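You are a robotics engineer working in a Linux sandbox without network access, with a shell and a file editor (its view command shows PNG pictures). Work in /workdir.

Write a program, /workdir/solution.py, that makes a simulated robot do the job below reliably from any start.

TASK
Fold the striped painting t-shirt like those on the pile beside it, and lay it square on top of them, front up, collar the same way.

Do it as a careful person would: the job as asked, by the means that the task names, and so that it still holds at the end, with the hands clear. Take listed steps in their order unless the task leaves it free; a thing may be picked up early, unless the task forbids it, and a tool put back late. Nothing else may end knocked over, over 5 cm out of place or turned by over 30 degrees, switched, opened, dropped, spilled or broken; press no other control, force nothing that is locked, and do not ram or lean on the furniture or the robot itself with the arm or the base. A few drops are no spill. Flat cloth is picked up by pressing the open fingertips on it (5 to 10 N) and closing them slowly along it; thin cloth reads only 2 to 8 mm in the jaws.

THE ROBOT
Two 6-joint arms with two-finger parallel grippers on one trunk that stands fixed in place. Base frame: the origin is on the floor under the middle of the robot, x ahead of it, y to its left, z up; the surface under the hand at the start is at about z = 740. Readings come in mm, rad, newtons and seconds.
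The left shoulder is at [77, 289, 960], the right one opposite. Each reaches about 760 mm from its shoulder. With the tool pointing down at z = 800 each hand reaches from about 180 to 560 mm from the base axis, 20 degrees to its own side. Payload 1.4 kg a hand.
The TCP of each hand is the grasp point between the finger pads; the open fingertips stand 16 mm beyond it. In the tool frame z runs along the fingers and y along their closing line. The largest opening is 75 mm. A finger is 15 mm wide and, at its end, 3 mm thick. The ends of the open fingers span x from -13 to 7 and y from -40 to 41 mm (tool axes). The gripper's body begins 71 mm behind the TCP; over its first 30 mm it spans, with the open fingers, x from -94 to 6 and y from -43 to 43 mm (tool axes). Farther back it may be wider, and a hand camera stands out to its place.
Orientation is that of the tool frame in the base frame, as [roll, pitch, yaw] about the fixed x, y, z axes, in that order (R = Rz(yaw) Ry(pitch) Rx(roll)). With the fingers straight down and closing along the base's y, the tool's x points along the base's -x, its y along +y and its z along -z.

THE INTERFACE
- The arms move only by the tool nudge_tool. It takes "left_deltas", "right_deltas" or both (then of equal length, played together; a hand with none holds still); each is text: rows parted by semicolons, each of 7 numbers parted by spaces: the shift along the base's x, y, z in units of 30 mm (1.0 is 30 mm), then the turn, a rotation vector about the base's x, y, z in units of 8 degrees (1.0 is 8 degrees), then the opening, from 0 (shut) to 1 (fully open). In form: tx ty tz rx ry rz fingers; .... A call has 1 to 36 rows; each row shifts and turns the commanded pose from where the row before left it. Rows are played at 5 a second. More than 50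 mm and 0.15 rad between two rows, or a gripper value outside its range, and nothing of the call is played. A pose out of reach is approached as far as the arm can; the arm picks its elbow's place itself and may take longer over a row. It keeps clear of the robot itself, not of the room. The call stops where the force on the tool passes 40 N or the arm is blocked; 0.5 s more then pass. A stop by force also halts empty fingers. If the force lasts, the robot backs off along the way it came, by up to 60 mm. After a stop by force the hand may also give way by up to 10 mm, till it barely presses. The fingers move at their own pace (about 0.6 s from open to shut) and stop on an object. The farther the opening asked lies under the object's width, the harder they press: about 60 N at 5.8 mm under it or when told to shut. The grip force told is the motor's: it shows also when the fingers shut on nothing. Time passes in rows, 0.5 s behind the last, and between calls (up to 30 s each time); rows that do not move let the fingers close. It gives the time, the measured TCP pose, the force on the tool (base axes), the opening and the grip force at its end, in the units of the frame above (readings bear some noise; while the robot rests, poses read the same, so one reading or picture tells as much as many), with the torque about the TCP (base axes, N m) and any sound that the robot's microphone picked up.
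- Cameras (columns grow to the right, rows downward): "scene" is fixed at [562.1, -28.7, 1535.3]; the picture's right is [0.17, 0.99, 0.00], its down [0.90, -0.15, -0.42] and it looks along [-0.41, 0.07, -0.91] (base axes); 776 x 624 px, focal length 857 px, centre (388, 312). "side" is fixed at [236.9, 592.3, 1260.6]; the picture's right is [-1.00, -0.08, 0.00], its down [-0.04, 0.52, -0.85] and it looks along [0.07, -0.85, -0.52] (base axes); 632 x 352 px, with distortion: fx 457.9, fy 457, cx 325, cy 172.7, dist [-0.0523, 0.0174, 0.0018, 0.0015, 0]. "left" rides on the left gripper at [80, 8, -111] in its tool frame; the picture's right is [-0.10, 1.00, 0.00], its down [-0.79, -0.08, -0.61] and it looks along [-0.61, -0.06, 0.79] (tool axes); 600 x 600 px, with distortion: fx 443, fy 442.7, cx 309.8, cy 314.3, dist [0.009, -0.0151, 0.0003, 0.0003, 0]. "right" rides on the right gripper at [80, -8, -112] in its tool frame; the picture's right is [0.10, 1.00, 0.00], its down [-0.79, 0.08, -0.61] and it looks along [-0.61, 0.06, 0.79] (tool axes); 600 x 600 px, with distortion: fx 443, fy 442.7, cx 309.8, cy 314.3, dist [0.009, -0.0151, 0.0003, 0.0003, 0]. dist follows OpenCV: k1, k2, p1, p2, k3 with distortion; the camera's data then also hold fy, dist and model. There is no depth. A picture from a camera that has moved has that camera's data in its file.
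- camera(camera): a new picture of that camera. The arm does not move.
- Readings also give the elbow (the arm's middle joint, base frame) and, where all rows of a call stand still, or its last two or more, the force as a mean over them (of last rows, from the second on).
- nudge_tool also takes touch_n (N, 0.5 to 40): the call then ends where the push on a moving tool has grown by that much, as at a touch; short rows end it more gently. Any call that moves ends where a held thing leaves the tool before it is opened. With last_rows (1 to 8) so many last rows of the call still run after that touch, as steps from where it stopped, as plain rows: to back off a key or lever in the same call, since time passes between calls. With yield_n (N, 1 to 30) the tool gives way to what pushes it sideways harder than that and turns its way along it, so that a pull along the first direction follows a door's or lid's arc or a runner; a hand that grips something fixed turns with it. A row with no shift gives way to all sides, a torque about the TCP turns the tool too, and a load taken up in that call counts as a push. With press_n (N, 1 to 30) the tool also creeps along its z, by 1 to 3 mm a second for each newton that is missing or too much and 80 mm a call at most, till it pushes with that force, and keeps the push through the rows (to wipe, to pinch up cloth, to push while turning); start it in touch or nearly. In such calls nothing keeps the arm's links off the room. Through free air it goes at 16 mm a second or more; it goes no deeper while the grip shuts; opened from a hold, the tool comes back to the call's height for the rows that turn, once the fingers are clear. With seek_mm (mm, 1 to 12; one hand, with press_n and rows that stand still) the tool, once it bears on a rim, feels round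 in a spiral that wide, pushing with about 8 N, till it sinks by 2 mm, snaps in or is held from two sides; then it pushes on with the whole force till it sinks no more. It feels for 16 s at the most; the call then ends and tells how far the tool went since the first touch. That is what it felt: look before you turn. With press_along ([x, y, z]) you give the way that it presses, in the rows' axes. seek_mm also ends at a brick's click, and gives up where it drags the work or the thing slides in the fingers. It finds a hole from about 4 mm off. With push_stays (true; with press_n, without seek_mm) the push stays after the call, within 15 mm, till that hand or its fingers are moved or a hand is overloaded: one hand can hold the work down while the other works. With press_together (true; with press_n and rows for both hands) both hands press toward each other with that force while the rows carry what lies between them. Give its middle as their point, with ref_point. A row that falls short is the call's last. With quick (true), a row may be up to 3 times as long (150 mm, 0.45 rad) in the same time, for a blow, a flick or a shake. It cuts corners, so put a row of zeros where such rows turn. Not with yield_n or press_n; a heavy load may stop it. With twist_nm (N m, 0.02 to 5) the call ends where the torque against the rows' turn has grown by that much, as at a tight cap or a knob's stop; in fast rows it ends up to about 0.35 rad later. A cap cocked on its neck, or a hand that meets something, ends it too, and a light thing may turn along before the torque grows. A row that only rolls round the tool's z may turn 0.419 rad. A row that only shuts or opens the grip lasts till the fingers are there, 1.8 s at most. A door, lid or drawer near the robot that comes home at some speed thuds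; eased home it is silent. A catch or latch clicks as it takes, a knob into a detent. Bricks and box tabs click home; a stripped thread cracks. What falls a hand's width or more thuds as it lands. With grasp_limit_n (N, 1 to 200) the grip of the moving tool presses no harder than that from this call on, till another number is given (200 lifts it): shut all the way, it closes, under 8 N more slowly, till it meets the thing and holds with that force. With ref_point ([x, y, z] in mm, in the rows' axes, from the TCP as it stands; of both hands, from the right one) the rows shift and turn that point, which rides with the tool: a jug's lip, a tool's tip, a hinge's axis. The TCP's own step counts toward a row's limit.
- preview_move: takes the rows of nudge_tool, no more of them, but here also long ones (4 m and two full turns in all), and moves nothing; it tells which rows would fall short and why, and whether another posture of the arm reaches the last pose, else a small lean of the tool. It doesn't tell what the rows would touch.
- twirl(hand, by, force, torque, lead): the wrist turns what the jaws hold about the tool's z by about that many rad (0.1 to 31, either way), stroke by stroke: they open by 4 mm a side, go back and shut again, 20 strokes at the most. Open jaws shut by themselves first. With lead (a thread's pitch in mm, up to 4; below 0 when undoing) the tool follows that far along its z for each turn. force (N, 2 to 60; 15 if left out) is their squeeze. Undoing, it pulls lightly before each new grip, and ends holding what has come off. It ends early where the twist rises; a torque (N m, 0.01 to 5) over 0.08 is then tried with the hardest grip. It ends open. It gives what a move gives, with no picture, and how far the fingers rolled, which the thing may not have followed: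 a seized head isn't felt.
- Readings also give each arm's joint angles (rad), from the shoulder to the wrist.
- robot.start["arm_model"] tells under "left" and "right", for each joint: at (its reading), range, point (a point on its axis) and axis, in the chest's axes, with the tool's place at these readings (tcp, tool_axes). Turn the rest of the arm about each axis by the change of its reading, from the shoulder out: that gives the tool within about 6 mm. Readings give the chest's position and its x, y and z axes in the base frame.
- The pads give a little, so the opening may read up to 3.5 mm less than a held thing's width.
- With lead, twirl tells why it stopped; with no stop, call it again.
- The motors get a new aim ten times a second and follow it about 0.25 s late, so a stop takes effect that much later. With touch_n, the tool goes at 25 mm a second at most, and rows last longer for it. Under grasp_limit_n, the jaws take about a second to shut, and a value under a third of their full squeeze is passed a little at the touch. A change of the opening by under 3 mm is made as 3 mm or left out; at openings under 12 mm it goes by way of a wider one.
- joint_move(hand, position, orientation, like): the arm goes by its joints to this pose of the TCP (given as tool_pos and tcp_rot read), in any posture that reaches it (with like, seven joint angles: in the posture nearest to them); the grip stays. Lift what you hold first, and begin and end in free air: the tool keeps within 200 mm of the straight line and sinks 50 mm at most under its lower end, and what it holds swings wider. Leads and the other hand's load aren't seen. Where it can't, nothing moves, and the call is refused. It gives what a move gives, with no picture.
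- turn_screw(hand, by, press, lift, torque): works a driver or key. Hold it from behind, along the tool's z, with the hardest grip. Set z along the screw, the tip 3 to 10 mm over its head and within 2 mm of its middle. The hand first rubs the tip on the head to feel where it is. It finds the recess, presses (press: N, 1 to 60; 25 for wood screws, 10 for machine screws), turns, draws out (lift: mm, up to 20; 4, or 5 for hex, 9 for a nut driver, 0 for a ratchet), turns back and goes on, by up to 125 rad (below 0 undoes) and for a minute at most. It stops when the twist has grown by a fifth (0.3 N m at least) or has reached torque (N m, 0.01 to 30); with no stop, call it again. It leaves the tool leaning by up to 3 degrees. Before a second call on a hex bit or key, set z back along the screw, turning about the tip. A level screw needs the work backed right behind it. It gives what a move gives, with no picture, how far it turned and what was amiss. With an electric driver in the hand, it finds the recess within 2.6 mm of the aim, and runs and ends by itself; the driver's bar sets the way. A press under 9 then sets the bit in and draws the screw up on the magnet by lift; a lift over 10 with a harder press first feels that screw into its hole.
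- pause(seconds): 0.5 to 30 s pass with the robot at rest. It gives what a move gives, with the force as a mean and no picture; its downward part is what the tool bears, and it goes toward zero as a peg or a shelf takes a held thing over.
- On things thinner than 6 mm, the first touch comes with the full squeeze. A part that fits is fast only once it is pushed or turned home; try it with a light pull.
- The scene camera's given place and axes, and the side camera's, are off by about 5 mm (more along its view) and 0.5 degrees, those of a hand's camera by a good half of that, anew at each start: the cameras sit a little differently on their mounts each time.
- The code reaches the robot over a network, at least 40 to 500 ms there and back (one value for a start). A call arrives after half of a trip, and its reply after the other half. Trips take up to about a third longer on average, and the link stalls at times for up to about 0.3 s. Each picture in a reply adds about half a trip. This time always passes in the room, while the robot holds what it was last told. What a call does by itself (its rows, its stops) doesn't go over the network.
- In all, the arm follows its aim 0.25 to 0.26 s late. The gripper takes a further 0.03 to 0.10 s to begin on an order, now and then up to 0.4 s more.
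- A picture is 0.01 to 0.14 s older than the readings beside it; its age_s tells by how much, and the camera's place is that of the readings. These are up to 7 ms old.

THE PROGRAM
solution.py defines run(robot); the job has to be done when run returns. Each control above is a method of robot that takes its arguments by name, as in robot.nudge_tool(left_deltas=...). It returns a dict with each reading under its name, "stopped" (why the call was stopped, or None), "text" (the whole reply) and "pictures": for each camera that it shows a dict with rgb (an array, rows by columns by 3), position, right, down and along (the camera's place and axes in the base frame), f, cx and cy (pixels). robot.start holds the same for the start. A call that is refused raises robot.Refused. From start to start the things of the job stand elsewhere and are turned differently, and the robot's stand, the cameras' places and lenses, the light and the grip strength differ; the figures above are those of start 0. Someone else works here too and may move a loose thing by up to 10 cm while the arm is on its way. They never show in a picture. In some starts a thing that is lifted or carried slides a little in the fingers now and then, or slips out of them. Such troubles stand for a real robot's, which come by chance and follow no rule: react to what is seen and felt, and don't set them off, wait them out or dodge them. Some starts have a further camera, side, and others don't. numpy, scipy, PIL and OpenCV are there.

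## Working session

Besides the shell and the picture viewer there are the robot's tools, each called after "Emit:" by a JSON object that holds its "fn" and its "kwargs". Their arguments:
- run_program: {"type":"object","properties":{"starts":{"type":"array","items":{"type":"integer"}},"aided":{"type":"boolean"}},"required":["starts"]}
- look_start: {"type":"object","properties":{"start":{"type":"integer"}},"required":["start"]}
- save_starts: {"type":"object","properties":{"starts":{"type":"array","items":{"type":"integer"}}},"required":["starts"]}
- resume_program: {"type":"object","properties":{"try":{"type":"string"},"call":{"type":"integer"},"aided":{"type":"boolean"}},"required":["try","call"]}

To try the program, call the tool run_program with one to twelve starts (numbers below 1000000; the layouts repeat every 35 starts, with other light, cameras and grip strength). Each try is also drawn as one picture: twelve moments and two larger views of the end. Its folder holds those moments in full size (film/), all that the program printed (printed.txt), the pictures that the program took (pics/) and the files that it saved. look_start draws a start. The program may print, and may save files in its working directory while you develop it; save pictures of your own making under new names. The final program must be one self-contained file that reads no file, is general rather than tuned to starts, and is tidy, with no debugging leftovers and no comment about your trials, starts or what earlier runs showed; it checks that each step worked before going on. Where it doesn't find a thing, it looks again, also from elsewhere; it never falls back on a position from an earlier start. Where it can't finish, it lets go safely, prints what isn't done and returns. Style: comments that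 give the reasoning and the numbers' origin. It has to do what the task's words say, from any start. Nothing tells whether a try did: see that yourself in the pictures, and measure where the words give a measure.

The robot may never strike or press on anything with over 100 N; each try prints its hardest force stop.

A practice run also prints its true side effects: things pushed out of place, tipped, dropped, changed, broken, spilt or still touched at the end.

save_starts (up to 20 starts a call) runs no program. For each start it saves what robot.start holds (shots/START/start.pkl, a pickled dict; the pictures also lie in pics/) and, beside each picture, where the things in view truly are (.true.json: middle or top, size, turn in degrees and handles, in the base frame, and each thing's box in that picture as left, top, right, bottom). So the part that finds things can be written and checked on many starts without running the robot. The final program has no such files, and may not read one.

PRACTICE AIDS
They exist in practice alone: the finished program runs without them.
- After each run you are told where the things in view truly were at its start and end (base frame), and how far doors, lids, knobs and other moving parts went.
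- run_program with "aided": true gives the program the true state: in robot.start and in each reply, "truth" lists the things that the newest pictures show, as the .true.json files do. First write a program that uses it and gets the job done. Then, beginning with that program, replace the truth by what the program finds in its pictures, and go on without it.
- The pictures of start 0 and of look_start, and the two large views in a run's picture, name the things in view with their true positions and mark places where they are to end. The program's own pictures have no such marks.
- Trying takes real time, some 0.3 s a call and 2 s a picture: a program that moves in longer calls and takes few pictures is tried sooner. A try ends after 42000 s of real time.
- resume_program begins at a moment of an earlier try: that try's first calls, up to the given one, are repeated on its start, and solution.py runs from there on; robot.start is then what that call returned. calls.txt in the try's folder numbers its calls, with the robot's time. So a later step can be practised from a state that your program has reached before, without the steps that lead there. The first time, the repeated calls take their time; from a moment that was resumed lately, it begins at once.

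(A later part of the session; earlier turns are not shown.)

```bash
cd /workdir; cat dev/f4.py
```

```text
DRY = globals().get('DRY', False)                                                       #DEV
NTOP, TRUTH = [0], {}                                                                   #DEV
def note(reply):                                                                        #DEV
    for t in reply.get('truth') or []:                                                  #DEV
        if isinstance(t, dict): TRUTH[t['name'] + ('' if 'corners' in t else ' up' if t['centre'][2] > 760 else ' low')] = t   #DEV
    return reply                                                                        #DEV
def truth(tag):                                                                         #DEV
    for n, t in sorted(TRUTH.items()):                                                  #DEV
        if 'shirt' in n: log('    TRUTH', tag, n[-4:], *[np.array(t[k]).ravel().round() for k in ('centre', 'yaw', 'tilt', 'own_corners', 'neck', 'top_z') if k in t])   #DEV
    TRUTH.clear()                                                                       #DEV
def pics(arms, *cs):                                                                    #DEV
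    for c in cs:                                                                        #DEV
        try: note(arms.robot.camera(camera=c))                                          #DEV
        except arms.robot.Refused: pass                                                 #DEV
def savetop(arms, views, z, name, region=None):                                         #DEV
    W = np.array([v.from_above(cv2.erode(np.float32(v.marks != 0), disc(3)) + .002, arms.errors, z) for v in views])   #DEV
    W = W / np.array([1 + (np.linalg.norm(GRID - v.camera(arms.errors)[0][:2], axis=2) / 200) ** 6 for v in views])   #DEV
    im = (np.array([v.from_above(v.rgb, arms.errors, z) for v in views]) * W[..., None]).sum(0) / (W.sum(0)[..., None] + 1e-12)   #DEV
    im = cv2.resize(np.uint8(np.clip(im, 0, 255)), None, fx=2, fy=2, interpolation=cv2.INTER_CUBIC)   #DEV
    if region is not None: cv2.drawContours(im, [2 * c for c in cv2.findContours(region, 0, 1)[0]], -1, (0, 255, 0), 1)   #DEV
    NTOP[0] += 1; cv2.imwrite('top%02d_%s.png' % (NTOP[0], name), im[::-1, ::-1, ::-1])   #DEV
    pickle.dump((arms.errors, [(v.hand, v.tcp, v.axes) for v in views]), open('top%02d.pkl' % NTOP[0], 'wb'))   #DEV
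FAKE = {}                                                                               #DEV
# --------------------------------------------------------------------------------------
# Looking
# --------------------------------------------------------------------------------------

def pair(middle, z, angle, span):
    """Places for both hands, the left one on the side that the angle points to."""
    return at(middle + np.outer([0.5, -0.5], span * heading(angle)), z)


def snap(arms, hands=(LEFT, RIGHT)):
    """A new view from each of these hands."""
    pictures = [arms.robot.camera(camera=HANDS[k])["pictures"][HANDS[k]] for k in hands]
    return [View(k, picture, *arms.measured(), arms.widths()[k])
            for k, picture in zip(hands, pictures)]


def look(arms, middle, angle, span, gaps):
    """Views from both sides of a place, from 260 mm up. The fingers hide a part of each,
    and another part with another gap."""
    views = []
    for gap in gaps:
        arms.move(aim(pair(middle, 1000, angle + 90, span), np.add([-90, 90], angle), 0, 0, gap, 0), tag='look')
        views += snap(arms)
    return views


def look_down(arms, places):
    """Views from the right hand alone, the only one that reaches over the pile."""
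    arms.move(aim([360, 240, 1000], -45, 0, 0, hand=LEFT), tag='aside')
    views = []
    for x, y in places:
        arms.move(aim([min(x, 400), y, 1045], 90, -20, 0, OPEN, hand=RIGHT), tag='see pile')
        views += snap(arms, [RIGHT])
    return views


def find_shirt(arms):
    """The flat shirt's pose, and the views that show it. Its outline also calibrates the
    hands, so it is seen in postures like those of the work."""
    for middle in ([410, 30], [410, 130], [380, -80]):
        views = look(arms, middle, 0, 410, [OPEN])
        pose = search(table_map(views, arms.errors, TABLE + 2), SHIRT, range(-180, 180, 6))
        arms.move(aim([[540, 210, 880], [350, 60, 900]], [-45, 30], [15, 20], 0), tag='cal')
        views += snap(arms)
        arms.move(aim([[400, 190, 950], [400, -130, 950]], [-20, 20], 0, 0),
                  aim([[390, 10, 900], [520, -130, 880]], [-45, 45], [25, 15], 0), tag='cal')
        views += snap(arms)
        if DRY: return TRUE.copy(), views                                               #DEV
        pose, errors = fit_shirt(views, *fit_shirt(views, pose, arms.errors))
        seen, alike = agreement(table_map(views, errors, TABLE + 2), filled(placed(SHIRT, pose)))
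        log('    SHIRT', pose, 'agree %.2f %.2f' % (seen, alike), np.degrees(errors[:, :6]).ravel()); truth('shirt')   #DEV
        if seen > 0.5 and alike > 0.88:
            arms.errors = errors
            savetop(arms, views, TABLE + 2, 'cal', filled(placed(SHIRT, pose)))          #DEV
            return pose, views
    raise Trouble("no shirt lies flat on the table")


def find_pile(arms, shirt, expected=None, z=PILE_RIM):
    """The pile as (x, y, angle of its collar, length, width). Shirt is the region of the
    map to leave out. It is looked for where it is expected, then ever farther round."""
    tours = [[(370, -300), (370, -470)], [(300, -570), (400, -390), (400, -180)]]
    size = np.array([228.0, 188.0]) if expected is None else expected[3:]
    if expected is not None:
        tours.insert(0, expected[:2] + [(20, 0), (20, -70)])
    views = []
    for tour in tours:
        views += look_down(arms, tour)
        if DRY: return FAKE['pile'].copy()                                              #DEV
        marks = table_map(views, arms.errors, z) * (1 - cv2.dilate(shirt, disc(9)))
        pose = search(marks, FOLDED * size, range(-180, 180, 6))
        # The outline is nearly the same either way round, but the collar's end is plain.
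        end = np.array([(70, -60), (95, -60), (95, 60), (70, 60)])
        ahead, behind = (striped(views, arms.errors, z, placed(way * end, pose)) for way in (1, -1))
        pose[2] = (pose[2] + 180 * (ahead > behind) + 180) % 360 - 180
        pile = fit_pile(views, arms.errors, np.r_[pose, size], z)
        region = filled(placed(FOLDED * pile[3:], pile))
        seen, alike = agreement(marks, region)
        log('    PILE', pile, 'meant', expected, 'agree %.2f %.2f stripes %.2f %.2f' % (seen, alike, ahead, behind)); truth('pile'); savetop(arms, views, z + 10, 'pile', region)   #DEV
        if seen > 0.7 and alike > 0.75:
            return pile if expected is None else np.r_[pile[:3], size]
    raise Trouble("the pile is not to be seen on the right")


def survey(arms, frame, pile):
    """The shape of the partly folded shirt, which was laid down at the frame."""
    for shift in ([0, 0], [-30, -70], [-30, 70]):
        views = look(arms, placed((-135, 145), frame) + shift, frame[2], 470, [0, OPEN])
        marks = table_map(views, arms.errors, TABLE + 7)
        marks[filled(placed(FOLDED * (pile[3:] + 12), pile)) > 0] = -1
        region = cloth_region(marks, placed((-70, 170), frame))
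        if DRY: region = filled(placed(np.array(FAKE['shape'], float), frame))           #DEV
        seen, _ = agreement(marks, region)
        pics(arms, 'scene', 'side'); savetop(arms, views, TABLE + 10, 'shape', region); log('    seen %.2f area %.0f' % (seen, region.sum() * CELL ** 2)); truth('shape')   #DEV
        # Even as a strip it covers more than 400 by 160 mm.
        if DRY: seen = 1                                                                 #DEV
        if seen > 0.9 and region.sum() * CELL ** 2 > 400 * 160:
            s = Shape(region, frame[2]); log('    SHAPE angle %.1f' % s.angle, 'ends', s.ends, 'corners', s.corners(0).ravel(), s.corners(1).ravel(), 'widths', s.widths())   #DEV
            return Shape(region, frame[2])
    raise Trouble("the shirt does not lie as it should")


# --------------------------------------------------------------------------------------
# Handling cloth
# --------------------------------------------------------------------------------------

def pinch(arms, spots, angles, gap, force, via, check, shift=0, least=1.5):
    """Both hands press on the cloth at the spots and close, moving by the shift as they do.
    Check gets the views from just above and returns the spots, corrected. A grip thinner
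    than least has too few layers, and is tried again, wider and harder."""
    shift = shift + np.zeros((2, 2))
    stages = ((spots, TABLE + 36, 0), (spots, TABLE, force), (spots + shift, TABLE, force))
    states = np.array([aim(at(xy, z), *angles, gap, -push * UP)[0] for xy, z, push in stages])
    angles = arms.ease(states, tied=False)[1, :, ANGLES]
    log('    pinch', spots.ravel(), angles.ravel())                                      #DEV
    # A pitched finger stands on an edge of its end, and a pressing arm draws in a little.
    lean = np.sin(np.radians(angles[:, 1]))
    z = TABLE + 1 + np.maximum(7 * lean, -16 * lean)
    lead = (5 - 14 * np.maximum(lean, 0))[:, None] * unit(spots - BASES[:, :2])
    arms.move(via, aim(at(spots + lead, z + 36), *angles.T, gap), tag='hover')
    spots = check(snap(arms))
    hands = np.array([LEFT, RIGHT])
    for more in (0, 3, 5):
        xy, low = (spots + lead)[hands], z[hands]
        again = [aim(at(xy, low + 2), push=0, hand=hands, rows=2),
                 aim(at(xy, low + 12), gap=gap + 2 * more, hand=hands, rows=3)] if more else []
        arms.move(*again, aim(at(xy, low + 16), *angles[hands].T, hand=hands),
                  aim(at(xy, low), push=-(force + more) * UP, hand=hands, rows=3), aim(),
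                  aim(at(xy + shift[hands], low), gap=0, hand=hands, rows=6), aim(), tag='pinch')
        pics(arms, 'left', 'right'); log('    GRIP', arms.widths())                      #DEV
        hands = np.flatnonzero(arms.widths() < least)
        if not len(hands):
            break
    if arms.widths().min() < 1:
        raise Trouble("the fingers got no hold of the shirt")
    arms.holding = True
    return spots + shift


def pinch_edge(arms, shape, edges, inward, angles, force, via):
    """A grip on the very edge, which leaves no curl: one finger stands on the table 10 mm
    outside it and sweeps it against the other, which stays on the cloth."""
    spots = edges + 12 * inward

    def check(views):
        log('    HOVER agree %.2f %.2f' % agreement(table_map(views, arms.errors, TABLE + 5), shape.region))   #DEV
        if DRY: return spots                                                             #DEV
        if agreement(table_map(views, arms.errors, TABLE + 5), shape.region)[1] < 0.6:
            raise Trouble("the shirt has been moved")
        return spots

    return pinch(arms, spots, angles, 44, force, via, check, shift=18 * inward)


def release(arms, sweep=(0, 0)):
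    """Open a little, so that the fingers miss the table, slip off the cloth and rise."""
    arms.holding = False
    pics(arms, 'scene', 'left', 'right')                                                 #DEV
    tips = arms.state[:, XYZ] + at(sweep, 0)
    arms.move(aim(gap=28), aim(tips, step=14), aim(tips + 70 * UP), tag='release')


def let_go(arms):
    """From anywhere: set down what is held, open, and rise clear of the things."""
    tips = arms.state[:, XYZ].copy()
    arms.holding = False
    if arms.widths().max() < 15:
        tips[:, 2] = np.minimum(tips[:, 2], PILE_TOP + 40)
    lifted = at(tips, np.maximum(tips[:, 2] + 60, 880))
    arms.move(aim(tips + 8 * UP, push=0, step=25, rows=2), aim(gap=40, rows=2), aim(lifted, step=25), tag='let go')


def slide_shirt(arms, pose, shift, inner):
    """Draw the flat shirt along under the open fingers, held as near the hem as the table
    allows. Friction holds the soft arms back by a tenth of the way."""
    lines = [placed([(a, side) for a in range(28, 300, 4)], pose) for side in (135, -135)]
    spots = np.array([line[np.argmax(line[:, 0] + shift[0] > inner)] for line in lines])
    ends, low = spots + 1.1 * shift, TABLE + 7
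    log('    SLIDE', shift, spots.ravel())                                               #DEV
    arms.move(aim(at(spots + [40, 0], 860), [-10, 10], -20, 0, 50), aim(at(spots, low + 20)),
              aim(at(spots, low), push=-5 * UP, rows=3), aim(), aim(at(ends, low), step=10), aim(),
              aim(at(ends, low + 20), push=0, rows=3), aim(at(ends + [70, 0], 880)), tag='slide')
    if DRY: TRUE[:2] += shift                                                            #DEV


def lay_down(length, drag):
    """(way, height) of the hands that lay a hanging cloth flat. It hangs as a chain whose
    pull is the friction (0.5) of the part that lies, and is dragged a little to stay taut."""
    part = np.array([0.06, 0.15, 0.26, 0.38, 0.5, 0.66])
    pull, hanging = 0.5 * part * length, (1 - part) * length
    way = part * length + pull * np.arcsinh(hanging / pull) + drag * np.minimum(1, 2 * part)
    return zip(way, np.hypot(hanging, pull) - pull)


# --------------------------------------------------------------------------------------
# Moving the pile
# --------------------------------------------------------------------------------------

TURN_Y = -205.0       # the pile is turned here, as far right as the left hand reaches it
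PILE_FOOT = TABLE + 6     # fingertips at this height meet the lower shirt, which bears the rest


def push_pile(arms, pile, goal):
    """The right hand pushes the pile sideways with both fingers, whose tips lead."""
    way = np.sign(goal[1] - pile[1])

    def spot(pose, room, z, **more):
        tip = placed((3, -way * (pile[4] / 2 + 7 + room)), pose)
        return aim(at(tip, z), pose[2] - 90 * way, hand=RIGHT, **more)

    arms.move(spot(pile, 30, 900, pitch=0, roll=0, gap=OPEN), spot(pile, 30, 810, pitch=-15),
              spot(pile, 30, PILE_FOOT, rows=3), spot(goal, -3, PILE_FOOT, step=20), aim(rows=2),
              spot(goal, 22, PILE_FOOT + 2), spot(goal, 30, 880), tag='push')
    FAKE['pile'] = np.array(goal)                                                        #DEV


def carry_pile(arms, poses):
    """Both hands clamp the pile by its sides and slide it through the poses. The backs of
    the left fingers slope by 30 degrees, so that hand is pitched further than that."""
    def sides(pose, room, z, squeeze=0, **more):
        half = pose[4] / 2 + 8 + room
        push = np.outer([-squeeze, squeeze], at(heading(pose[2] + 90), 0))
        return aim(at(placed([(0, half), (0, -half)], pose), z), pose[2] - 90, [VAR['lean'], -12], 0,
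                   [0, OPEN], push, **more)

    first, last = poses[0], poses[-1]
    between = [a + (b - a) * part for a, b in zip(poses, poses[1:])
               for part in np.linspace(0, 1, 2 + int(abs(b - a)[2] / 6))[1:]]
    F = VAR['squeeze']                                                                   #DEV
< truncated lines 253-255 >
...); truth('clamped')                                        #DEV
    arms.move(*[sides(pose, 0, PILE_FOOT, F, step=16) for pose in between], aim(), tag='turn')
    # The pile's friction holds the soft arms back; the readings tell by how much.
    lag = at(arms.state[:, XYZ] - arms.pose()[0], 0)
    arms.move(aim(arms.state[:, XYZ] + lag, rows=2), aim(), tag='lag')
    pics(arms, 'scene', 'side'); truth('turned')                                         #DEV
    arms.move(sides(last, 0, PILE_FOOT, rows=3), sides(last, 24, PILE_FOOT, step=12),
              sides(last, 32, 810), sides(last, 42, 890), tag='unclamp')
    FAKE['pile'] = np.array(last)                                                        #DEV


# --------------------------------------------------------------------------------------
# The job
# --------------------------------------------------------------------------------------

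class Job:
    """The steps in their order. Each looks for itself, so that it can be tried again."""

    def __init__(self, robot):
        self.arms = Arms(robot)
        self.pile = None      # where the pile was last seen
        self.home = None      # where it stood before it was moved
        self.frame = None     # where the first fold is laid: (x, y) at the collar, and angle
        self.inner = None     # the least x at which fingers press on the table

    def attempt(self, step, tries=3):
        for left in range(tries)[::-1]:
            try:
                return step()
            except Trouble as trouble:
                log('TROUBLE', step.__name__, trouble); pics(self.arms, 'scene', 'side', 'left', 'right')   #DEV
                let_go(self.arms)
                if not left:
                    raise

    def grips(self, pose):
        """Two points of the right fold line, near the hem and near the shoulder."""
        return placed([(along, -self.pile[4] / 2) for along in (30, 385)], pose)

    def place_shirt(self):
        """Find both things, and slide the shirt till the hands reach its right fold line."""
        for _ in range(3):
            pose, views = find_shirt(self.arms)
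            self.pile = find_pile(self.arms, filled(placed(SHIRT, pose)), self.pile)
            pile = placed(FOLDED * self.pile[3:], self.pile)
            if self.frame is None:
                # The table is taken to end 45 mm short of the nearest thing on it. The
                # near sleeve will reach 300 mm from the fold.
                edge = min(placed(SHIRT, pose)[:, 0].min(), pile[:, 0].min()) - 45
                self.inner = max(218, edge + 20)
                self.frame = np.array([max(530, edge + 318), 0, -13])
            shifts = np.moveaxis(np.mgrid[-140:141:4, -140:141:4], 0, -1).reshape(-1, 2)
            near, far = (grip + shifts for grip in self.grips(pose))
            room = placed(SHIRT, pose)[:, 1].min() + shifts[:, 1] - pile[:, 1].max()
            lack = np.maximum([np.hypot(*(far - BASES[RIGHT, :2]).T) - 570, -160 - near[:, 1],
                               5 * (self.inner - near[:, 0]), 5 * (15 - room)], 0)
            # Cloth follows well toward the hem; sideways it is more apt to ruck.
            shift = shifts[((lack ** 2).sum(0) + shifts ** 2 @ [0.02, 0.4]).argmin()]
            if np.hypot(*shift) < 28:
                return pose, views
            slide_shirt(self.arms, pose, shift, self.inner)
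        raise Trouble("the shirt stays out of reach")

    def fold_first_side(self):
        """Lift the shirt by its right fold line, turn it a quarter, and lay it down away
        from the robot. It then lies face down, collar to the right, that side folded in."""
        arms = self.arms
        pose, views = self.place_shirt()

        def check(close_views):
            if DRY: return self.grips(pose)                                              #DEV
            found, errors = fit_shirt(views + close_views, pose, arms.errors)
            marks = table_map(close_views, errors, TABLE + 2)
            log('    HOVER', found, 'agree %.2f %.2f' % agreement(marks, filled(placed(SHIRT, found))))   #DEV
            if agreement(marks, filled(placed(SHIRT, found)))[1] < 0.85:
                raise Trouble("the shirt has been moved")
            arms.errors = errors
            return self.grips(found)

        # Front and back together read 3 mm; with the front alone the shirt would shear.
        spots, yaw = self.grips(pose), pose[2] + np.array([-12, 10])
        via = aim(at(spots + [[30, 70], [0, -50]], 850), yaw, 0, 0, 46)
        middle = pinch(arms, spots, (yaw, 0, 0), 46, 9, via, check, least=2.4).mean(0)
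        span, first_yaw = np.hypot(*(spots[0] - spots[1])) + 2, arms.state[:, 3]

        def hold(middle, z, turned=1, pitch=0, **more):
            angle = (pose[2] + 180) * (1 - turned) + (self.frame[2] + 90) * turned
            last_yaw = np.array([-100, -73] if turned == 1 and z < 900 else [-80, -45])
            return aim(pair(middle, z, angle, span), first_yaw * (1 - turned) + last_yaw * turned,
                       pitch, 16 * (z > 1000), push=0, step=38, **more)

        def short_of_fold(way):
            return placed((-way, span / 2), self.frame)

        # The body hangs 240 mm from the grips, the sleeve 340 mm. Lifted clear, the sleeve
        # swings to the near side and touches down first.
        body = HALF_SHIRT[0][1] + self.pile[4] / 2 - 19
        arms.move(hold(middle, 785, 0, None, rows=2), hold(middle + [0, 50], 850, 0.2),
                  hold((middle + [380, 90]) / 2, 910, 0.42),
                  hold(short_of_fold(150) - [20, 90], 970, 0.68), hold(short_of_fold(302), 1085),
                  hold(short_of_fold(327), 1092), aim(), hold(short_of_fold(290), TABLE + body + 12),
                  *[hold(short_of_fold(290 - way), TABLE + z) for way, z in lay_down(body, 285 - body)],
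                  hold(short_of_fold(0), TABLE + 22), tag='R1')
        release(arms)
        FAKE['shape'] = [(23, 386), (23, -40), (-120, -62), (-315, 47), (-262, 140), (-229, 125), (-229, 386)]   #DEV

    def fold_second_side(self):
        """Fold the near side over by its hem corner and its cuff, to the pile's width."""
        arms = self.arms
        shape = survey(arms, self.frame, self.pile)
        if shape.widths().max() < self.pile[4] + 25:
            return
        (near, end), (far, _) = shape.corners(1)
        outermost = shape.points @ [-1, -0.25]
        cuff = shape.points[outermost > outermost.max() - 3].mean(0)
        edges = np.array([(near, end - 13), cuff])
        flaps = np.array([far, shape.sides(cuff[1])[1]]) - edges[:, 0] - self.pile[4] + VAR['flap']
        edges, yaw = edges @ shape.axes, shape.angle + np.array([-90, 90])
        log('    edges', edges.ravel(), 'flaps', flaps)                                   #DEV
        via = aim(at(edges + 30 * shape.across, 860), yaw, 0, 0, 44)
        grips = pinch_edge(arms, shape, edges, shape.across, (yaw, 0, 0), 7, via)
        # An edge travels twice its flap; the grips are 34 mm in, before and after.
        ways = 2 * flaps - 68
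        arch = ((0.03, 0.13), (0.25, 0.31), (0.5, 0.36), (0.78, 0.23), (1, 0))
        arms.move(*[aim(at(grips + np.outer(part * ways, shape.across),
                           TABLE + np.array([14, 18]) + rise * ways), push=0, step=25)
                    for part, rise in arch], tag='S3')
        release(arms)
        FAKE['shape'] = [(23, 386), (23, -40), (-69, -64), (-161, -40), (-161, 386)]     #DEV

    def bring_pile(self):
        """Set the pile in line with the strip, collar to collar. Returns the strip."""
        arms = self.arms
        for left in range(6)[::-1]:
            strip = survey(arms, self.frame, self.pile)
            pile = self.pile = find_pile(arms, strip.region, self.pile)
            if self.home is None:
                self.home = pile
            middle = strip.sides(strip.ends.mean()).mean()
            goal = np.r_[[middle, strip.ends[0] - 20 - pile[3] / 2] @ strip.axes,
                         strip.angle + 90, pile[3:]]
            off = abs(np.r_[strip.axes @ (pile - goal)[:2], pile[2] - goal[2]])
            log('    OFF', strip.axes @ (pile - goal)[:2], pile[2] - goal[2])             #DEV
            if (off < np.multiply([7, 14, 3.5], 1 if left > 1 else 2)).all():
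                return strip
            if pile[1] < TURN_Y - 35:
                self.pile = np.r_[pile[0], TURN_Y, pile[2:]]
                push_pile(arms, pile, self.pile)
            else:
                self.pile = goal
                clear = goal - np.r_[45 * strip.along, 0, 0, 0]    # room for its corners to swing
                carry_pile(arms, [pile, clear, goal] if off[2] > 15 else [pile, goal])
        raise Trouble("the pile could not be set in line with the shirt")

    def fold_onto_pile(self):
        """Drag the strip by its shoulders till the hem lies on the pile's collar end, then
        bring the shoulders back over it. That makes the last fold in place, front up."""
        arms = self.arms
        strip, pile = self.bring_pile(), self.pile
        corners = strip.corners(0)
        corners[:, 1] = corners[:, 1].mean()
        corners, yaw = corners @ strip.axes, np.array([-45, 42])
        angles = (strip.angle + yaw, [20, 8], VAR['roll'])
        via = aim(at(corners + [[-30, 110], [0, 0]], 880), *angles, 44)
        grips = pinch_edge(arms, strip, corners, heading(strip.angle + yaw + 90).T, angles, 8, via)
        middle, span = grips.mean(0), np.hypot(*(grips[0] - grips[1]))
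        aside = middle @ strip.across - strip.sides(strip.ends.mean()).mean()
        # How far the hem trails the hands, by the chain of lay_down.
        length, lift = strip.ends[1] - middle @ strip.along, VAR['lift']
        hanging = np.arange(50, length - 5)
        pull = 0.6 * (length - hanging)
        trail = np.interp(lift, np.hypot(hanging, pull) - pull,
                          length - hanging + pull * np.arcsinh(hanging / pull)) + VAR['trail']
        log('    S4 length %.0f span %.0f aside %.0f trail %.0f' % (length, span, aside, trail))   #DEV

        def hold(middle, z, angle, yaw, pitch, roll=0, step=30, **more):
            return aim(pair(middle, z, angle + 180, span), np.add(angle, yaw), pitch, roll,
                       push=0, step=step, **more)

        def over(way, z, *angles, **more):
            """Over the pile, this far in from its collar end."""
            return hold(placed((pile[3] / 2 - way, -aside), pile), PILE_TOP + z, pile[2] - 90,
                        *angles, **more)

        arms.move(hold(middle, 785, strip.angle, yaw, None, rows=2),
                  hold(middle - 4 * strip.along, 900, strip.angle, yaw, [30, 12]),
                  hold(middle - 15 * strip.along, 990, strip.angle, yaw, [35, 15]),
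                  over(60, lift, yaw, [45, 15]), over(22 + trail, lift, yaw, [55, 15], step=22), tag='drag')
        pics(arms, 'scene', 'side', 'right'); truth('drag')                              #DEV
        end, last_yaw = VAR['end'], [-10, 40]
        arms.move(over(240, 200, yaw, [50, 15]), over(end + 140, 175, [-35, 42], [40, 15], -10),
                  over(end + 60, 100, last_yaw, [25, 12], -30),
                  over(end, 38, last_yaw, [20, 12], -30, step=22), tag='S4')
        # Swept forward, the fingers lay the collar flat instead of leaving it standing.
        release(arms, 35 * heading(pile[2]))

    def check_stack(self):
        """The most that the shirt stands out over the pile's edges."""
        arms, pile = self.arms, self.pile
        views = look_down(arms, pile[:2] + [(20, 70), (20, -20), (20, -100)])
        if DRY: return 0                                                                 #DEV
        region = cloth_region(table_map(views, arms.errors, PILE_TOP + 8), pile[:2])
        points = (GRID[region > 0] - pile[:2]) @ np.array([heading(pile[2]), heading(pile[2] + 90)]).T
        pics(arms, 'scene', 'side'); truth('done')                                       #DEV
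        log('    RESULT', points.min(0) + pile[3:] / 2, points.max(0) - pile[3:] / 2); savetop(arms, views, PILE_TOP + 20, 'done', filled(placed(FOLDED * pile[3:], pile)))   #DEV
        return (abs(points) - pile[3:] / 2).max()

    def return_pile(self):
        """Turn the pile back and push it to where it stood."""
        arms, home = self.arms, self.home
        for _ in range(5):
            pile, off = self.pile, abs(self.pile - home)
            if pile[1] > TURN_Y - 35 and (off[0] > 15 or off[2] > 8):
                self.pile = np.r_[home[0], TURN_Y, home[2:]]
                carry_pile(arms, [pile, self.pile])
            elif off[1] > 15:
                self.pile = np.r_[pile[0], home[1:]]
                push_pile(arms, pile, self.pile)
            else:
                break
            self.pile = find_pile(arms, np.zeros(GRID.shape[:2], np.uint8), self.pile, PILE_TOP)
        off = abs(self.pile - home)
        if np.hypot(*off[:2]) > 40 or off[2] > 20:
            raise Trouble("the pile is not back in its place")


def run(robot):
    k = ST.index(SID) if SID in ST else SID % 12                                         #DEV
    VAR.update({n: v[k // d % len(v)] for n, (d, v) in VARIANTS.items()}); log('VARIANT', VAR)   #DEV
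    if DRY: FAKE['pile'] = np.array([*PILE0[:2], 1, 227, 187.])                          #DEV
    camera = robot.camera; robot.camera = lambda **k: note(camera(**k))                  #DEV
    job = Job(robot)
    try:
        job.attempt(job.fold_first_side)
        job.attempt(job.fold_second_side)
        job.attempt(job.fold_onto_pile)
        if job.check_stack() > 25:
            print("Not done: the shirt does not lie square on the pile.")
    except (Trouble, robot.Refused) as trouble:
        log('FAILED', trouble)                                                           #DEV
        print("Not done: the shirt is not folded on the pile, as %s." % trouble)
    try:
        if job.home is not None:
            job.attempt(job.return_pile, tries=2)
    except (Trouble, robot.Refused) as trouble:
        log('FAILED', trouble)                                                           #DEV
        print("Not done: the pile is not put back, as %s." % trouble)
    if job.home is not None:                                                             #DEV
        job.check_stack(); h = job.home                                                  #DEV
        job.arms.move(aim([h[0], h[1] - 130, 850], 90, 25, 0, hand=RIGHT), tag='sideview'); pics(job.arms, 'right')   #DEV
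VAR = {}                                                                                #DEV
ST = [1, 2, 7, 8, 5, 22, 18, 17, 3, 9, 25, 4]                                           #DEV
VARIANTS = dict(roll=(1, (6, 12)), lift=(2, (250, 275)), squeeze=(1, (3, 5, 8)), lean=(6, (37, 43)), trail=(1, (28,)), end=(1, (45,)), flap=(1, ([-1, -3],)))   #DEV
```

```bash
cd /workdir; cat dev/a3.py
```

```text
import re

import cv2
import numpy as np
from scipy.linalg import block_diag
from scipy.spatial.transform import Rotation
import os, time, pickle                                                                 #DEV
np.set_printoptions(suppress=True, precision=1, linewidth=200)                          #DEV
SID = int(os.getcwd().split('start')[-1].split('_')[0]) if 'start' in os.getcwd() else -1   #DEV
def log(*a):                                                                            #DEV
    with open('log.txt', 'a') as f: print(*a, file=f)                                   #DEV

# Units: mm, degrees and newtons. Whatever comes in pairs is in the order left, right.
HANDS = ("left", "right")
LEFT, RIGHT, BOTH = 0, 1, slice(None)
TABLE = 740.0       # height of the table top, from the robot's description
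TIP = 16.0          # the fingertips stand this far beyond the TCP
OPEN = 75.0         # largest opening of the jaws
UP = np.array([0.0, 0.0, 1.0])


class Trouble(Exception):
    """A step did not work out; the message says what is wrong."""


def heading(angle):
    """Level unit vector at this angle from the base's x axis."""
    return np.array([np.cos(np.radians(angle)), np.sin(np.radians(angle))])


def angle_of(vector):
    return np.degrees(np.arctan2(vector[..., 1], vector[..., 0]))


def at(xy, z):
    """Level points lifted to the height z."""
    xy = np.asarray(xy, float)[..., :2]
    return np.concatenate([xy, np.broadcast_to(z, xy.shape[:-1])[..., None]], -1)


def dot(a, b):
    return (a * b).sum(-1, keepdims=True)


def unit(vector):
    return vector / np.sqrt(dot(vector, vector))


def spin(vector):
    """Rotation matrices for an array of rotation vectors (rad)."""
    matrices = Rotation.from_rotvec(np.reshape(vector, (-1, 3))).as_matrix()
    return matrices.reshape(np.shape(vector) + (3,))


# --------------------------------------------------------------------------------------
# A model of the arms, to choose hand orientations that reach and that keep clear
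# --------------------------------------------------------------------------------------

# The state of a hand is a row of ten numbers: the fingertips' place, three angles, the gap
# of the jaws and the force that it exerts. With yaw, pitch and roll at 0 the fingers point
# down and close along y. Pitch swings them forward, roll then swings them to the left.
XYZ, ANGLES, GAP, PUSH = slice(0, 3), slice(3, 6), 6, slice(7, 10)
FINGERS_DOWN = np.diag([-1.0, 1.0, -1.0])

# Link lengths and joint ranges are those of robot.start["arm_model"].
BASES = np.array([[60.0, 300.0, 960.0], [60.0, -300.0, 960.0]])
UPPER_ARM, FOREARM = 264.0, 252.2
STIFFNESS = np.array([75, 70, 70, 20, 20, 10.0])  # N m/rad, measured by pressing on the table

# Balls (x, y, z, radius; tool axes) round the fingers, the gripper's body and its camera.
TOOL_BALLS = np.array([
    [-3, 0, 8, 22], [-15, 0, -25, 30], [-10, 28, -50, 22], [-10, -28, -50, 22],
    [-12, 22, -85, 24], [-12, -22, -85, 24], [-76, 22, -85, 24], [-76, -22, -85, 24],
    [-44, 0, -125, 34], [35, 0, -125, 10], [86, 0, -118, 24]], float)
RADII = np.r_[TOOL_BALLS[:, 3], 38, 36, 44, 38, 36, 40, 56, 47, 42]   # then up the arm
STAND_FRONT, STAND_TOP = 155.0, 850.0    # edge of the platform that carries the arms


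def tool_axes(angles):
    """Rotation matrices of the tool for an array of (yaw, pitch, roll)."""
    yaw, pitch, roll = np.reshape(angles, (-1, 3)).T
    turned = Rotation.from_euler("yxz", np.c_[-pitch, roll, yaw], degrees=True).as_matrix()
    return (turned @ FINGERS_DOWN).reshape(np.shape(angles) + (3,))


def posture(tcp, axes):
    """Inverse kinematics of both arms: a point on each joint's axis, those axes, and how
    far the joints stay inside their ranges (rad)."""
    x, z = axes[..., 0], axes[..., 2]
    wrist = tcp - 166 * z - 44 * x
    out = unit((wrist - BASES) * [1, 1, 0])
    across = np.cross(UP, out)
    link = unit(z - dot(z, across) * across)
    wrist_axis = np.cross(link, across)
    shoulder, fore = BASES + 20 * out, wrist - 74 * link

    def tilt(vector):
        return np.arctan2(dot(vector, out), vector[..., 2:])

    span = np.sqrt(dot(fore - shoulder, fore - shoulder))
    cosine = (UPPER_ARM ** 2 + span ** 2 - FOREARM ** 2) / (2 * UPPER_ARM * span)
    q2 = tilt(fore - shoulder) - np.arccos(np.clip(cosine, -1, 1))
    elbow = shoulder + UPPER_ARM * (np.sin(q2) * out + np.cos(q2) * UP)
    q3 = (tilt(fore - elbow) - q2 + 1.243) % (2 * np.pi) - 1
    q4 = (tilt(link) - q2 - q3 + np.pi) % (2 * np.pi) - np.pi
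    q5 = np.arcsin(dot(z, across))
    q6 = np.arctan2(dot(np.cross(wrist_axis, x), z), -dot(wrist_axis, x))
    slack = np.concatenate([2.0 - q2, q2 + 1.5, 2.85 - q3, 1.54 - abs(q4), 1.5 - abs(q5),
                            2.06 - abs(q6), (505 - span) / 100], -1)
    points = np.stack([BASES + 0 * out, shoulder, elbow, fore, wrist, wrist], -2)
    return points, np.stack([UP + 0 * out, across, across, across, wrist_axis, z], -2), slack


def levers_of(tcp, axes):
    """The joints' axes, and how far the TCP moves (mm/rad) as each of them turns."""
    points, joint_axes, _ = posture(tcp, axes)
    return joint_axes, np.cross(joint_axes, tcp[..., None, :] - points)


# Each joint stands a little off its reading. The TCP is still read well in front of its own
# shoulder, and the worse the more the posture differs from this one.
HOME_LEVERS = levers_of(np.array([[430.0, 280, 850], [430.0, -280, 850]]),
                        np.array([FINGERS_DOWN] * 2))[1]


class Arms:
    """Plays paths of both hands, given as true fingertip places."""

    def __init__(self, robot):
        self.robot = robot
        self.reading = robot.start
        # What the readings miss, for each hand: six joint offsets (rad), a shift in base
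        # axes, and a shift of the camera on its mount. They are found from pictures.
        self.errors = np.zeros((2, 12))
        self.holding = False
        self.resume(self.widths())

    def measured(self):
        """TCPs and tool axes as the motors tell them."""
        tcp = np.array([self.reading[hand + "_tool_pos"] for hand in HANDS], float)
        angles = [self.reading[hand + "_tcp_rot"] for hand in HANDS]
        return tcp, Rotation.from_euler("xyz", angles).as_matrix()

    def widths(self):
        return np.array([self.reading[hand + "_width"] for hand in HANDS])

    def misreading(self, joint_axes, levers):
        """True less read turn and TCP. Pictures tell little of a plain shift in height."""
        offsets = self.errors[:, :6, None]
        shift = (offsets * (levers - HOME_LEVERS)).sum(-2) + at(self.errors[:, 6:9], 0)
        return (offsets * joint_axes).sum(-2), shift

    def pose(self):
        """True fingertip places and tool axes."""
        tcp, axes = self.measured()
        turn, shift = self.misreading(*levers_of(tcp, axes))
        axes = spin(turn) @ axes
        return tcp + shift + TIP * axes[..., 2], axes

    def resume(self, gaps):
        """Go on from where the hands are, as the robot does at the start and after a stop."""
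        self.sent = self.measured()
        tips, axes = self.pose()
        pitch, roll, yaw = Rotation.from_matrix(axes @ FINGERS_DOWN).as_euler("yxz", degrees=True).T
        self.state = np.c_[tips, yaw, -pitch, roll, np.clip(gaps, 0, OPEN), 0 * tips]

    def command(self, states):
        """The poses to ask for. The joints are springs, so a push is made by
        asking for the pose that they will give way from under just that force."""
        axes = tool_axes(states[..., ANGLES])
        tcp = states[..., XYZ] - TIP * axes[..., 2]
        joint_axes, levers = levers_of(tcp, axes)
        turn, shift = self.misreading(joint_axes, levers)
        tip_levers = levers + np.cross(joint_axes, TIP * axes[..., None, :, 2])
        give = dot(tip_levers / 1000, states[..., None, PUSH]) / STIFFNESS[:, None]
        return (tcp - shift + (give * levers).sum(-2),
                spin((give * joint_axes).sum(-2) - turn) @ axes)

    def clearances(self, states):
        """Room to spare (mm) at the joint limits, the platform, the table and between the arms."""
        tcp, axes = self.command(states)
        points, joint_axes, slack = posture(tcp, axes)
        shoulder, elbow, fore, wrist = (points[..., k, :] for k in (1, 2, 3, 4))
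        bulge = np.cross(unit(fore - elbow), joint_axes[..., 1, :])   # the forearm is bowed
        links = [wrist, wrist + 66 * joint_axes[..., 4, :], fore]
        links += [fore + k * ((elbow - fore) / 4 + 15 * bulge) for k in (1, 2, 3)]
        links += [elbow + k * (shoulder - elbow) / 4 for k in (0, 1, 2)]
        tool = tcp[..., None, :] + TOOL_BALLS[:, :3] @ np.swapaxes(axes, -1, -2)
        balls = np.concatenate([tool, np.stack(links, -2)], -2)
        apart = balls[..., LEFT, :, None, :] - balls[..., RIGHT, None, :, :]
        between = (np.sqrt((apart ** 2).sum(-1)) - RADII[:, None] - RADII).min(-1)
        ahead, above = balls[..., :14, 0] - STAND_FRONT, balls[..., :14, 2] - STAND_TOP
        stand = np.where((ahead > 0) & (above > 0), np.hypot(ahead, above),
                         np.maximum(ahead, above)) - RADII[:14]
        upward = tool_axes(states[..., ANGLES])[..., 2, :]
        table = (states[..., 2:3] - TABLE + upward @ (TOOL_BALLS[4:, :3] - TIP * UP).T
                 - TOOL_BALLS[4:, 3])
        flat = states.shape[:-2] + (-1,)
        return 100 * slack.reshape(flat), stand.reshape(flat), table.reshape(flat), between

    def ease(self, path, tied=True, spare=0):
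        """Turn the hands along a path as little and as smoothly as reach and clearance
        allow (Gauss-Newton). Open fingers near the table keep their yaw and roll."""
        count = len(path)
        low = (path[..., 2] < TABLE + 20) & (path[..., GAP] > 0) | (path[..., PUSH] @ UP < 0)
        weights = np.where(low[..., None], [10.0, 1.0, 400.0], 1.0)
        steps = (np.eye(count) - np.eye(count, k=-1))[0 if tied else 1:]
        stay = np.diag(weights.ravel()) + np.kron(steps.T @ steps, np.eye(6)) * (6 if tied else 1e4)
        probes = np.r_[np.zeros((1, 6)), np.eye(6) / 2].reshape(7, 1, 2, 3)

        def shortfalls(changes, parting):
            trial = np.repeat(path[None], len(changes), 0)
            trial[..., ANGLES] += changes
            rooms = zip(self.clearances(trial), (8, 12 + spare, 14, 16 + spare), (14, 7, 7, parting))
            return np.concatenate([weight * np.maximum(margin - room, 0)
                                   for room, margin, weight in rooms], -1)

        change = np.zeros(count * 6)
        # Reach comes first: the arms are parted only once both have a sensible posture.
        for parting in (0, 0, 0, 0.5, 1, 2) + (4,) * 14:
            lack = shortfalls(change.reshape(count, 2, 3) + probes, parting)
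            slope = (2 * (lack[1:] - lack[0])).transpose(1, 0, 2)
            normal = stay + block_diag(*(slope @ slope.transpose(0, 2, 1)))
            step = np.linalg.solve(normal, stay @ change + (slope @ lack[0, ..., None]).ravel())
            trials = change - np.outer([1, 0.5, 0.2, 0.05], np.clip(step, -15, 15))
            costs = (shortfalls(trials.reshape(-1, count, 2, 3), parting) ** 2).sum((1, 2))
            change = trials[np.argmin(costs + (trials @ stay * trials).sum(1))]
        eased = path.copy()
        eased[..., ANGLES] += change.reshape(count, 2, 3)
        return eased

    def plan(self, goals):
        """States, one for each row, from the present one through the goals."""
        path = [self.state]
        for goal, step, rows in goals:
            way = np.nan_to_num(goal - path[-1])
            rows = max(rows, np.linalg.norm(way[:, XYZ], axis=1).max() / step,
                       np.linalg.norm(way[:, ANGLES], axis=1).max() / 8)
            rows = int(np.ceil(rows))
            path += list(path[-1] + way * np.linspace(1 / rows, 1, rows)[:, None, None])
        return np.array(path[1:])

    def rows_for(self, path, split=True):
        """A path as rows of nudge_tool (row, hand, 7 numbers), and each row's place in it."""
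        rows, places = [], []
        tcp, axes = self.sent
        for place, (goal_tcp, goal_axes) in enumerate(zip(*self.command(path))):
            shift = goal_tcp - tcp
            turn = Rotation.from_matrix(goal_axes @ np.swapaxes(axes, 1, 2)).as_rotvec()
            # A row may be 50 mm and 0.15 rad long; its units are 30 mm and 8 degrees.
            parts = 1 + split * int(max(np.linalg.norm(shift, axis=1).max() / 49.5,
                                        np.linalg.norm(turn, axis=1).max() / 0.148))
            rows += [np.c_[shift / 30 / parts, np.degrees(turn) / 8 / parts,
                           np.clip(path[place, :, GAP] / OPEN, 0, 1)]] * parts
            places += [place] * parts
            tcp, axes = goal_tcp, goal_axes
        return np.array(rows), places

    def move(self, *goals, tag=''):
        """Go through the goals. Where room is tight the robot's own preview has the last
        word, and the path is eased again with more to spare if it objects."""
        for spare in (0, 10, 22):
            path = self.ease(self.plan(goals), spare=spare)
            _, stand, _, between = self.clearances(path)
            if min(stand.min(), between.min()) > 40:
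                break
            sparse, _ = self.rows_for(path[::-1 - len(path) // 36][::-1], split=False)
            text = self.robot.preview_move(**as_text(sparse))["text"]
            if "fall short" not in text:
                break
            log('   PREVIEW', spare, text[:400])                                         #DEV
        rooms = [r.min(-1) for r in self.clearances(path)]                               #DEV
        bad = any(r.min() < m for r, m in zip(rooms, (2, 3, 5, 8)))                      #DEV
        log('!!' if bad else '..', tag, 'slack/stand/table/gap', np.array([r.min() for r in rooms]).round(), 'rows', [int(r.argmin()) for r in rooms], 'of', len(path), 'end', path[-1][:, :6].round().ravel())  #DEV
        self.tag = tag                                                                   #DEV
        for _ in range(6):
            cut = self.play(path)
            if cut is None:
                return
            path = path[min(cut + 1, len(path) - 1):]
        raise Trouble("a place is out of reach")

    def play(self, path):
        """Play a path. A row that falls short, or cloth that gives way between closing
        fingers, ends a call without harm: then the place where it ended is returned."""
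        rows, places = self.rows_for(path)
        for first in range(0, len(rows), 36):
            t0 = time.time()                                                             #DEV
            self.reading = self.robot.nudge_tool(**as_text(rows[first:first + 36]))
            r = self.reading; ex = [l for l in r['text'].split('\n') if l and not l.startswith(('time_s', 'left_', 'right_', 'chest', 'left joints', 'right joints', 'stops so', 'truth'))]  #DEV
            log('[%s] rows %d t=%.1f real %.0f' % (self.tag, len(rows[first:first + 36]), r['time_s'], time.time() - t0), 'STOPPED ' + r['stopped'] if r['stopped'] else '', ex or '')   #DEV
            stopped = self.reading["stopped"] or ""
            end = re.search(r"(?:stopped in|out of reach.*?) row (\d+)", stopped + self.reading["text"])
            if stopped or end:
                cut = places[min(first + int(end[1]), len(rows)) - 1] if end else 0
                self.resume(path[cut, :, GAP])
                log('     CUT', cut, 'tips', self.pose()[0].ravel(), 'w', self.widths())   #DEV
                if stopped and "left the tool" not in stopped:
                    raise Trouble("a move was stopped: " + stopped)
                if not stopped and path[cut, :, PUSH].any():      # the push is still asked for
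                    self.sent, self.state = self.command(path[cut]), path[cut]
            else:
                cut = None
            # Jaws that have lost the cloth read 0.0.
            if self.holding and self.widths().min() < 0.4:
                self.resume(0 * self.widths())
                raise Trouble("the shirt slipped out of the fingers")
            if cut is not None:
                return cut
        self.sent, self.state = self.command(path[-1]), path[-1]
        log('     off', (self.pose()[0] - self.state[:, XYZ]).ravel(), 'F', r['left_contact_force'], r['right_contact_force'], 'w', self.widths())   #DEV
        return None


def as_text(rows):
    return {hand + "_deltas": ";".join(" ".join("%.4f" % x for x in row) for row in rows[:, k])
            for k, hand in enumerate(HANDS)}


def aim(tip=None, yaw=None, pitch=None, roll=None, gap=None, push=None, hand=BOTH,
        step=45.0, rows=1):
    """A goal for Arms.move. What is left out stays as it is. Step is the way of one row."""
    goal = np.full((2, 10), np.nan)
    for column, value in zip((XYZ, 3, 4, 5, GAP, PUSH), (tip, yaw, pitch, roll, gap, push)):
        if value is not None:
            goal[hand, column] = value
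    return goal, step, rows
```

```bash
cd /workdir; sed -n 250,257p dev/f4.py; for s in 1 2 4 7; do echo "=== $s"; grep -E "VARIANT|FAILED|TROUBLE|GRIP|OFF|STOPPED|RESULT|S4 length|CUT" runs/015_start$s/log.txt | cut -c1-170; done
```

```text
    between = [a + (b - a) * part for a, b in zip(poses, poses[1:])
               for part in np.linspace(0, 1, 2 + int(abs(b - a)[2] / 6))[1:]]
    F = VAR['squeeze']                                                                   #DEV
    arms.move(sides(first, 42, 900), sides(first, 28, 810), sides(first, 28, PILE_FOOT, rows=3),
              sides(first, 0, PILE_FOOT, step=10), sides(first, 0, PILE_FOOT, F, rows=3), aim(), tag='clamp')
    pics(arms, 'scene', 'side'); truth('clamped')                                        #DEV
    arms.move(*[sides(pose, 0, PILE_FOOT, F, step=16) for pose in between], aim(), tag='turn')
    # The pile's friction holds the soft arms back; the readings tell by how much.
=== 1
VARIANT {'roll': 6, 'lift': 250, 'squeeze': 3, 'lean': 37, 'trail': 28, 'end': 45, 'flap': [-1, -3]}
[pinch] rows 12 t=28.7 real 46 STOPPED stopped in row 4 (right hand): the force on the tool passed its limit at 41 N (the readings are from after the stop); the commanded
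     CUT 3 tips [ 211.8 -102.   753.6  565.2 -101.3  744.7] w [45. 45.]
TROUBLE fold_first_side a move was stopped: stopped in row 4 (right hand): the force on the tool passed its limit at 41 N (the readings are from after the stop); the comm
    GRIP [2.9 4.8]
    GRIP [3.6 2.8]
    OFF [ -34.6 -262.6] -76.46076472683075
    OFF [-65.2 -64.8] -73.91030772821134
    OFF [  2.4 -32.1] -4.200360573925565
[clamp] rows 36 t=191.1 real 22 STOPPED stopped in row 34 (left hand): the force on the tool passed its limit at 40 N (the readings are from after the stop); the commande
     CUT 23 tips [ 293.5 -176.9  750.5  513.8 -237.6  747.3] w [ 0. 75.]
TROUBLE fold_onto_pile a move was stopped: stopped in row 34 (left hand): the force on the tool passed its limit at 40 N (the readings are from after the stop); the comma
    OFF [  1.6 -31. ] -4.217839710209589
    OFF [  6.5 -19.2] -0.08094890184925418
[clamp] rows 36 t=250.3 real 18 STOPPED stopped in row 34 (left hand): the force on the tool passed its limit at 40 N (the readings are from after the stop); the commande
     CUT 22 tips [ 294.2 -163.1  749.8  535.  -218.9  747.3] w [ 0.  74.8]
TROUBLE fold_onto_pile a move was stopped: stopped in row 34 (left hand): the force on the tool passed its limit at 40 N (the readings are from after the stop); the comma
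    OFF [  5.7 -19.4] -0.29412953567720024
    OFF [ 7.4 -9.8] 0.7977341371885842
    OFF [ 6.7 -5. ] -0.4227362627168816
    GRIP [2.8 0. ]
    GRIP [2.8 0. ]
    GRIP [2.8 0. ]
TROUBLE fold_onto_pile the fingers got no hold of the shirt
FAILED the fingers got no hold of the shirt
TROUBLE return_pile the pile is not back in its place
TROUBLE return_pile the pile is not back in its place
FAILED the pile is not back in its place
    RESULT [-1.   5.8] [ 3.2 -2.1]
=== 2
VARIANT {'roll': 12, 'lift': 250, 'squeeze': 5, 'lean': 37, 'trail': 28, 'end': 45, 'flap': [-1, -3]}
    GRIP [3.1 3.2]
    GRIP [3.1 2.7]
    OFF [ -16.1 -312.5] -75.8991677885046
    OFF [-60.9 -66.7] -73.57851857252824
    OFF [-2.2 -4.7] 1.4143244920965259
    GRIP [2. 0.]
    GRIP [2. 0.]
    GRIP [2. 0.]
TROUBLE fold_onto_pile the fingers got no hold of the shirt
    OFF [ 0.8 -4.7] 1.4491634961892146
    GRIP [2. 0.]
    GRIP [2. 0.]
    GRIP [2. 0.]
TROUBLE fold_onto_pile the fingers got no hold of the shirt
    OFF [ 3.  -5.8] 1.4746156907805386
    GRIP [2. 0.]
    GRIP [2. 0.]
    GRIP [2. 0.]
TROUBLE fold_onto_pile the fingers got no hold of the shirt
FAILED the fingers got no hold of the shirt
    RESULT [7.  6.1] [-5.7 -4.4]
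=== 4
VARIANT {'roll': 12, 'lift': 275, 'squeeze': 8, 'lean': 43, 'trail': 28, 'end': 45, 'flap': [-1, -3]}
    GRIP [3.4 2.9]
    GRIP [2.9 2.9]
    OFF [ -34.4 -214.9] -74.8345693983962
    OFF [-64.7 -67.3] -73.03430197677669
    OFF [-7.7 10.2] -188.48227059012078
     CUT 28 tips [ 485.6 -136.9  922.   291.2 -159.3  931.5] w [15.5 75. ]
     CUT 0 tips [ 487.5 -138.6  924.4  290.7 -159.1  931.6] w [15.5 75. ]
     CUT 0 tips [ 488.6 -140.3  919.6  291.1 -160.   931.5] w [12.5 75. ]
     CUT 0 tips [ 491.2 -144.   917.2  291.  -160.9  931.4] w [ 9.9 75. ]
     CUT 0 tips [ 491.9 -148.4  915.7  290.7 -161.4  931.6] w [ 8. 75.]
     CUT 0 tips [ 492.6 -153.9  914.5  290.  -162.2  931.1] w [ 6.2 75. ]
TROUBLE fold_onto_pile a place is out of reach
    OFF [-11.2  44.6] -16.96277956736192
    OFF [-12.3 -27.5] -185.5086598643458
     CUT 30 tips [ 497.  -150.9  926.2  282.3 -176.8  927. ] w [12.  74.8]
     CUT 0 tips [ 497.5 -153.5  925.2  281.6 -177.1  926.8] w [ 9.9 74.8]
     CUT 0 tips [ 500.1 -158.   918.1  281.8 -178.3  927.6] w [ 8.3 74.8]
     CUT 0 tips [ 501.1 -162.3  916.7  280.5 -178.8  926.8] w [ 6.  74.8]
     CUT 0 tips [ 503.  -168.3  914.2  280.1 -179.6  926.6] w [ 3.9 74.8]
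     CUT 0 tips [ 504.4 -175.   912.5  280.4 -179.8  927.6] w [ 1.5 74.8]
TROUBLE fold_onto_pile a place is out of reach
    OFF [-11.5  -8. ] 3.538964753204297
    OFF [-4.  -0.1] 9.533067933094145
    OFF [  1.6 -43.8] -3.517719840246272
    OFF [ 1.2 22.1] -1.4519217338526147
    OFF [ 8.8 27.6] 1.2333682450825165
    GRIP [ 0.  25.1]
    GRIP [0. 0.]
    GRIP [0. 0.]
TROUBLE fold_onto_pile the fingers got no hold of the shirt
FAILED the fingers got no hold of the shirt
     CUT 29 tips [ 335.7 -133.7  938.4  322.9 -134.1  947.5] w [ 0.  74.8]
     CUT 0 tips [ 333.9 -138.1  933.4  323.1 -134.7  948.6] w [ 0.  74.8]
     CUT 0 tips [ 334.8 -139.   933.8  322.8 -135.3  948.4] w [ 0.  74.8]
     CUT 0 tips [ 334.5 -143.1  929.4  322.2 -135.5  947.2] w [ 0.  74.8]
     CUT 0 tips [ 334.6 -147.3  927.9  322.2 -136.8  946.4] w [ 0.  74.8]
     CUT 0 tips [ 333.6 -153.1  931.7  322.5 -137.3  947.7] w [ 0.  74.8]
TROUBLE return_pile a place is out of reach
[push] rows 36 t=463.9 real 15 STOPPED stopped in row 34 (right hand): the arm was blocked (forearm on the other arm); the commanded pose is now the measured one ['the le
     CUT 29 tips [ 323.1 -122.4  853.5  395.9  -46.3  959.1] w [40.  74.1]
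TROUBLE return_pile a move was stopped: stopped in row 34 (right hand): the arm was blocked (forearm on the other arm); the commanded pose is now the measured one
[let go] rows 7 t=467.2 real 5 STOPPED stopped in row 5 (left hand): the arm was blocked (arm near the other arm); the commanded pose is now the measured one ['left hand 
     CUT 4 tips [ 321.2 -124.5  860.4  391.9  -48.7  953.6] w [40.  40.2]
FAILED a move was stopped: stopped in row 5 (left hand): the arm was blocked (arm near the other arm); the commanded pose is now the measured one
    RESULT [  4.9 177.7] [ 15.5 209.8]
=== 7
VARIANT {'roll': 6, 'lift': 275, 'squeeze': 8, 'lean': 37, 'trail': 28, 'end': 45, 'flap': [-1, -3]}
    GRIP [3.4 3.4]
    GRIP [2.2 2.5]
    OFF [ -39.7 -218.3] -75.7203552299763
    OFF [-66.4 -62.5] -73.36390247796908
    OFF [-7.5 -8.9] 0.5705872899089286
    OFF [  1.6 -17.8] -1.714111541923259
    OFF [ 4.9 18.3] -179.87727569882213
     CUT 31 tips [ 522.8 -157.5  918.9  281.4 -198.9  920.2] w [ 8.4 75. ]
     CUT 0 tips [ 523.6 -161.   915.7  282.  -200.   920. ] w [ 6.7 75. ]
     CUT 0 tips [ 524.9 -165.   910.4  282.  -200.5  921.3] w [ 4.2 75. ]
     CUT 0 tips [ 528.  -168.8  910.4  282.  -201.   921.2] w [ 3.1 75. ]
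     CUT 0 tips [ 530.4 -173.5  910.9  281.4 -202.   920.3] w [ 0. 75.]
     CUT 0 tips [ 533.  -177.1  907.3  281.3 -202.4  920.2] w [ 0. 75.]
TROUBLE fold_onto_pile a place is out of reach
TROUBLE fold_onto_pile the pile is not to be seen on the right
TROUBLE fold_onto_pile the pile is not to be seen on the right
FAILED the pile is not to be seen on the right
    RESULT [2.2 1.8] [ 2.5 -1. ]
```

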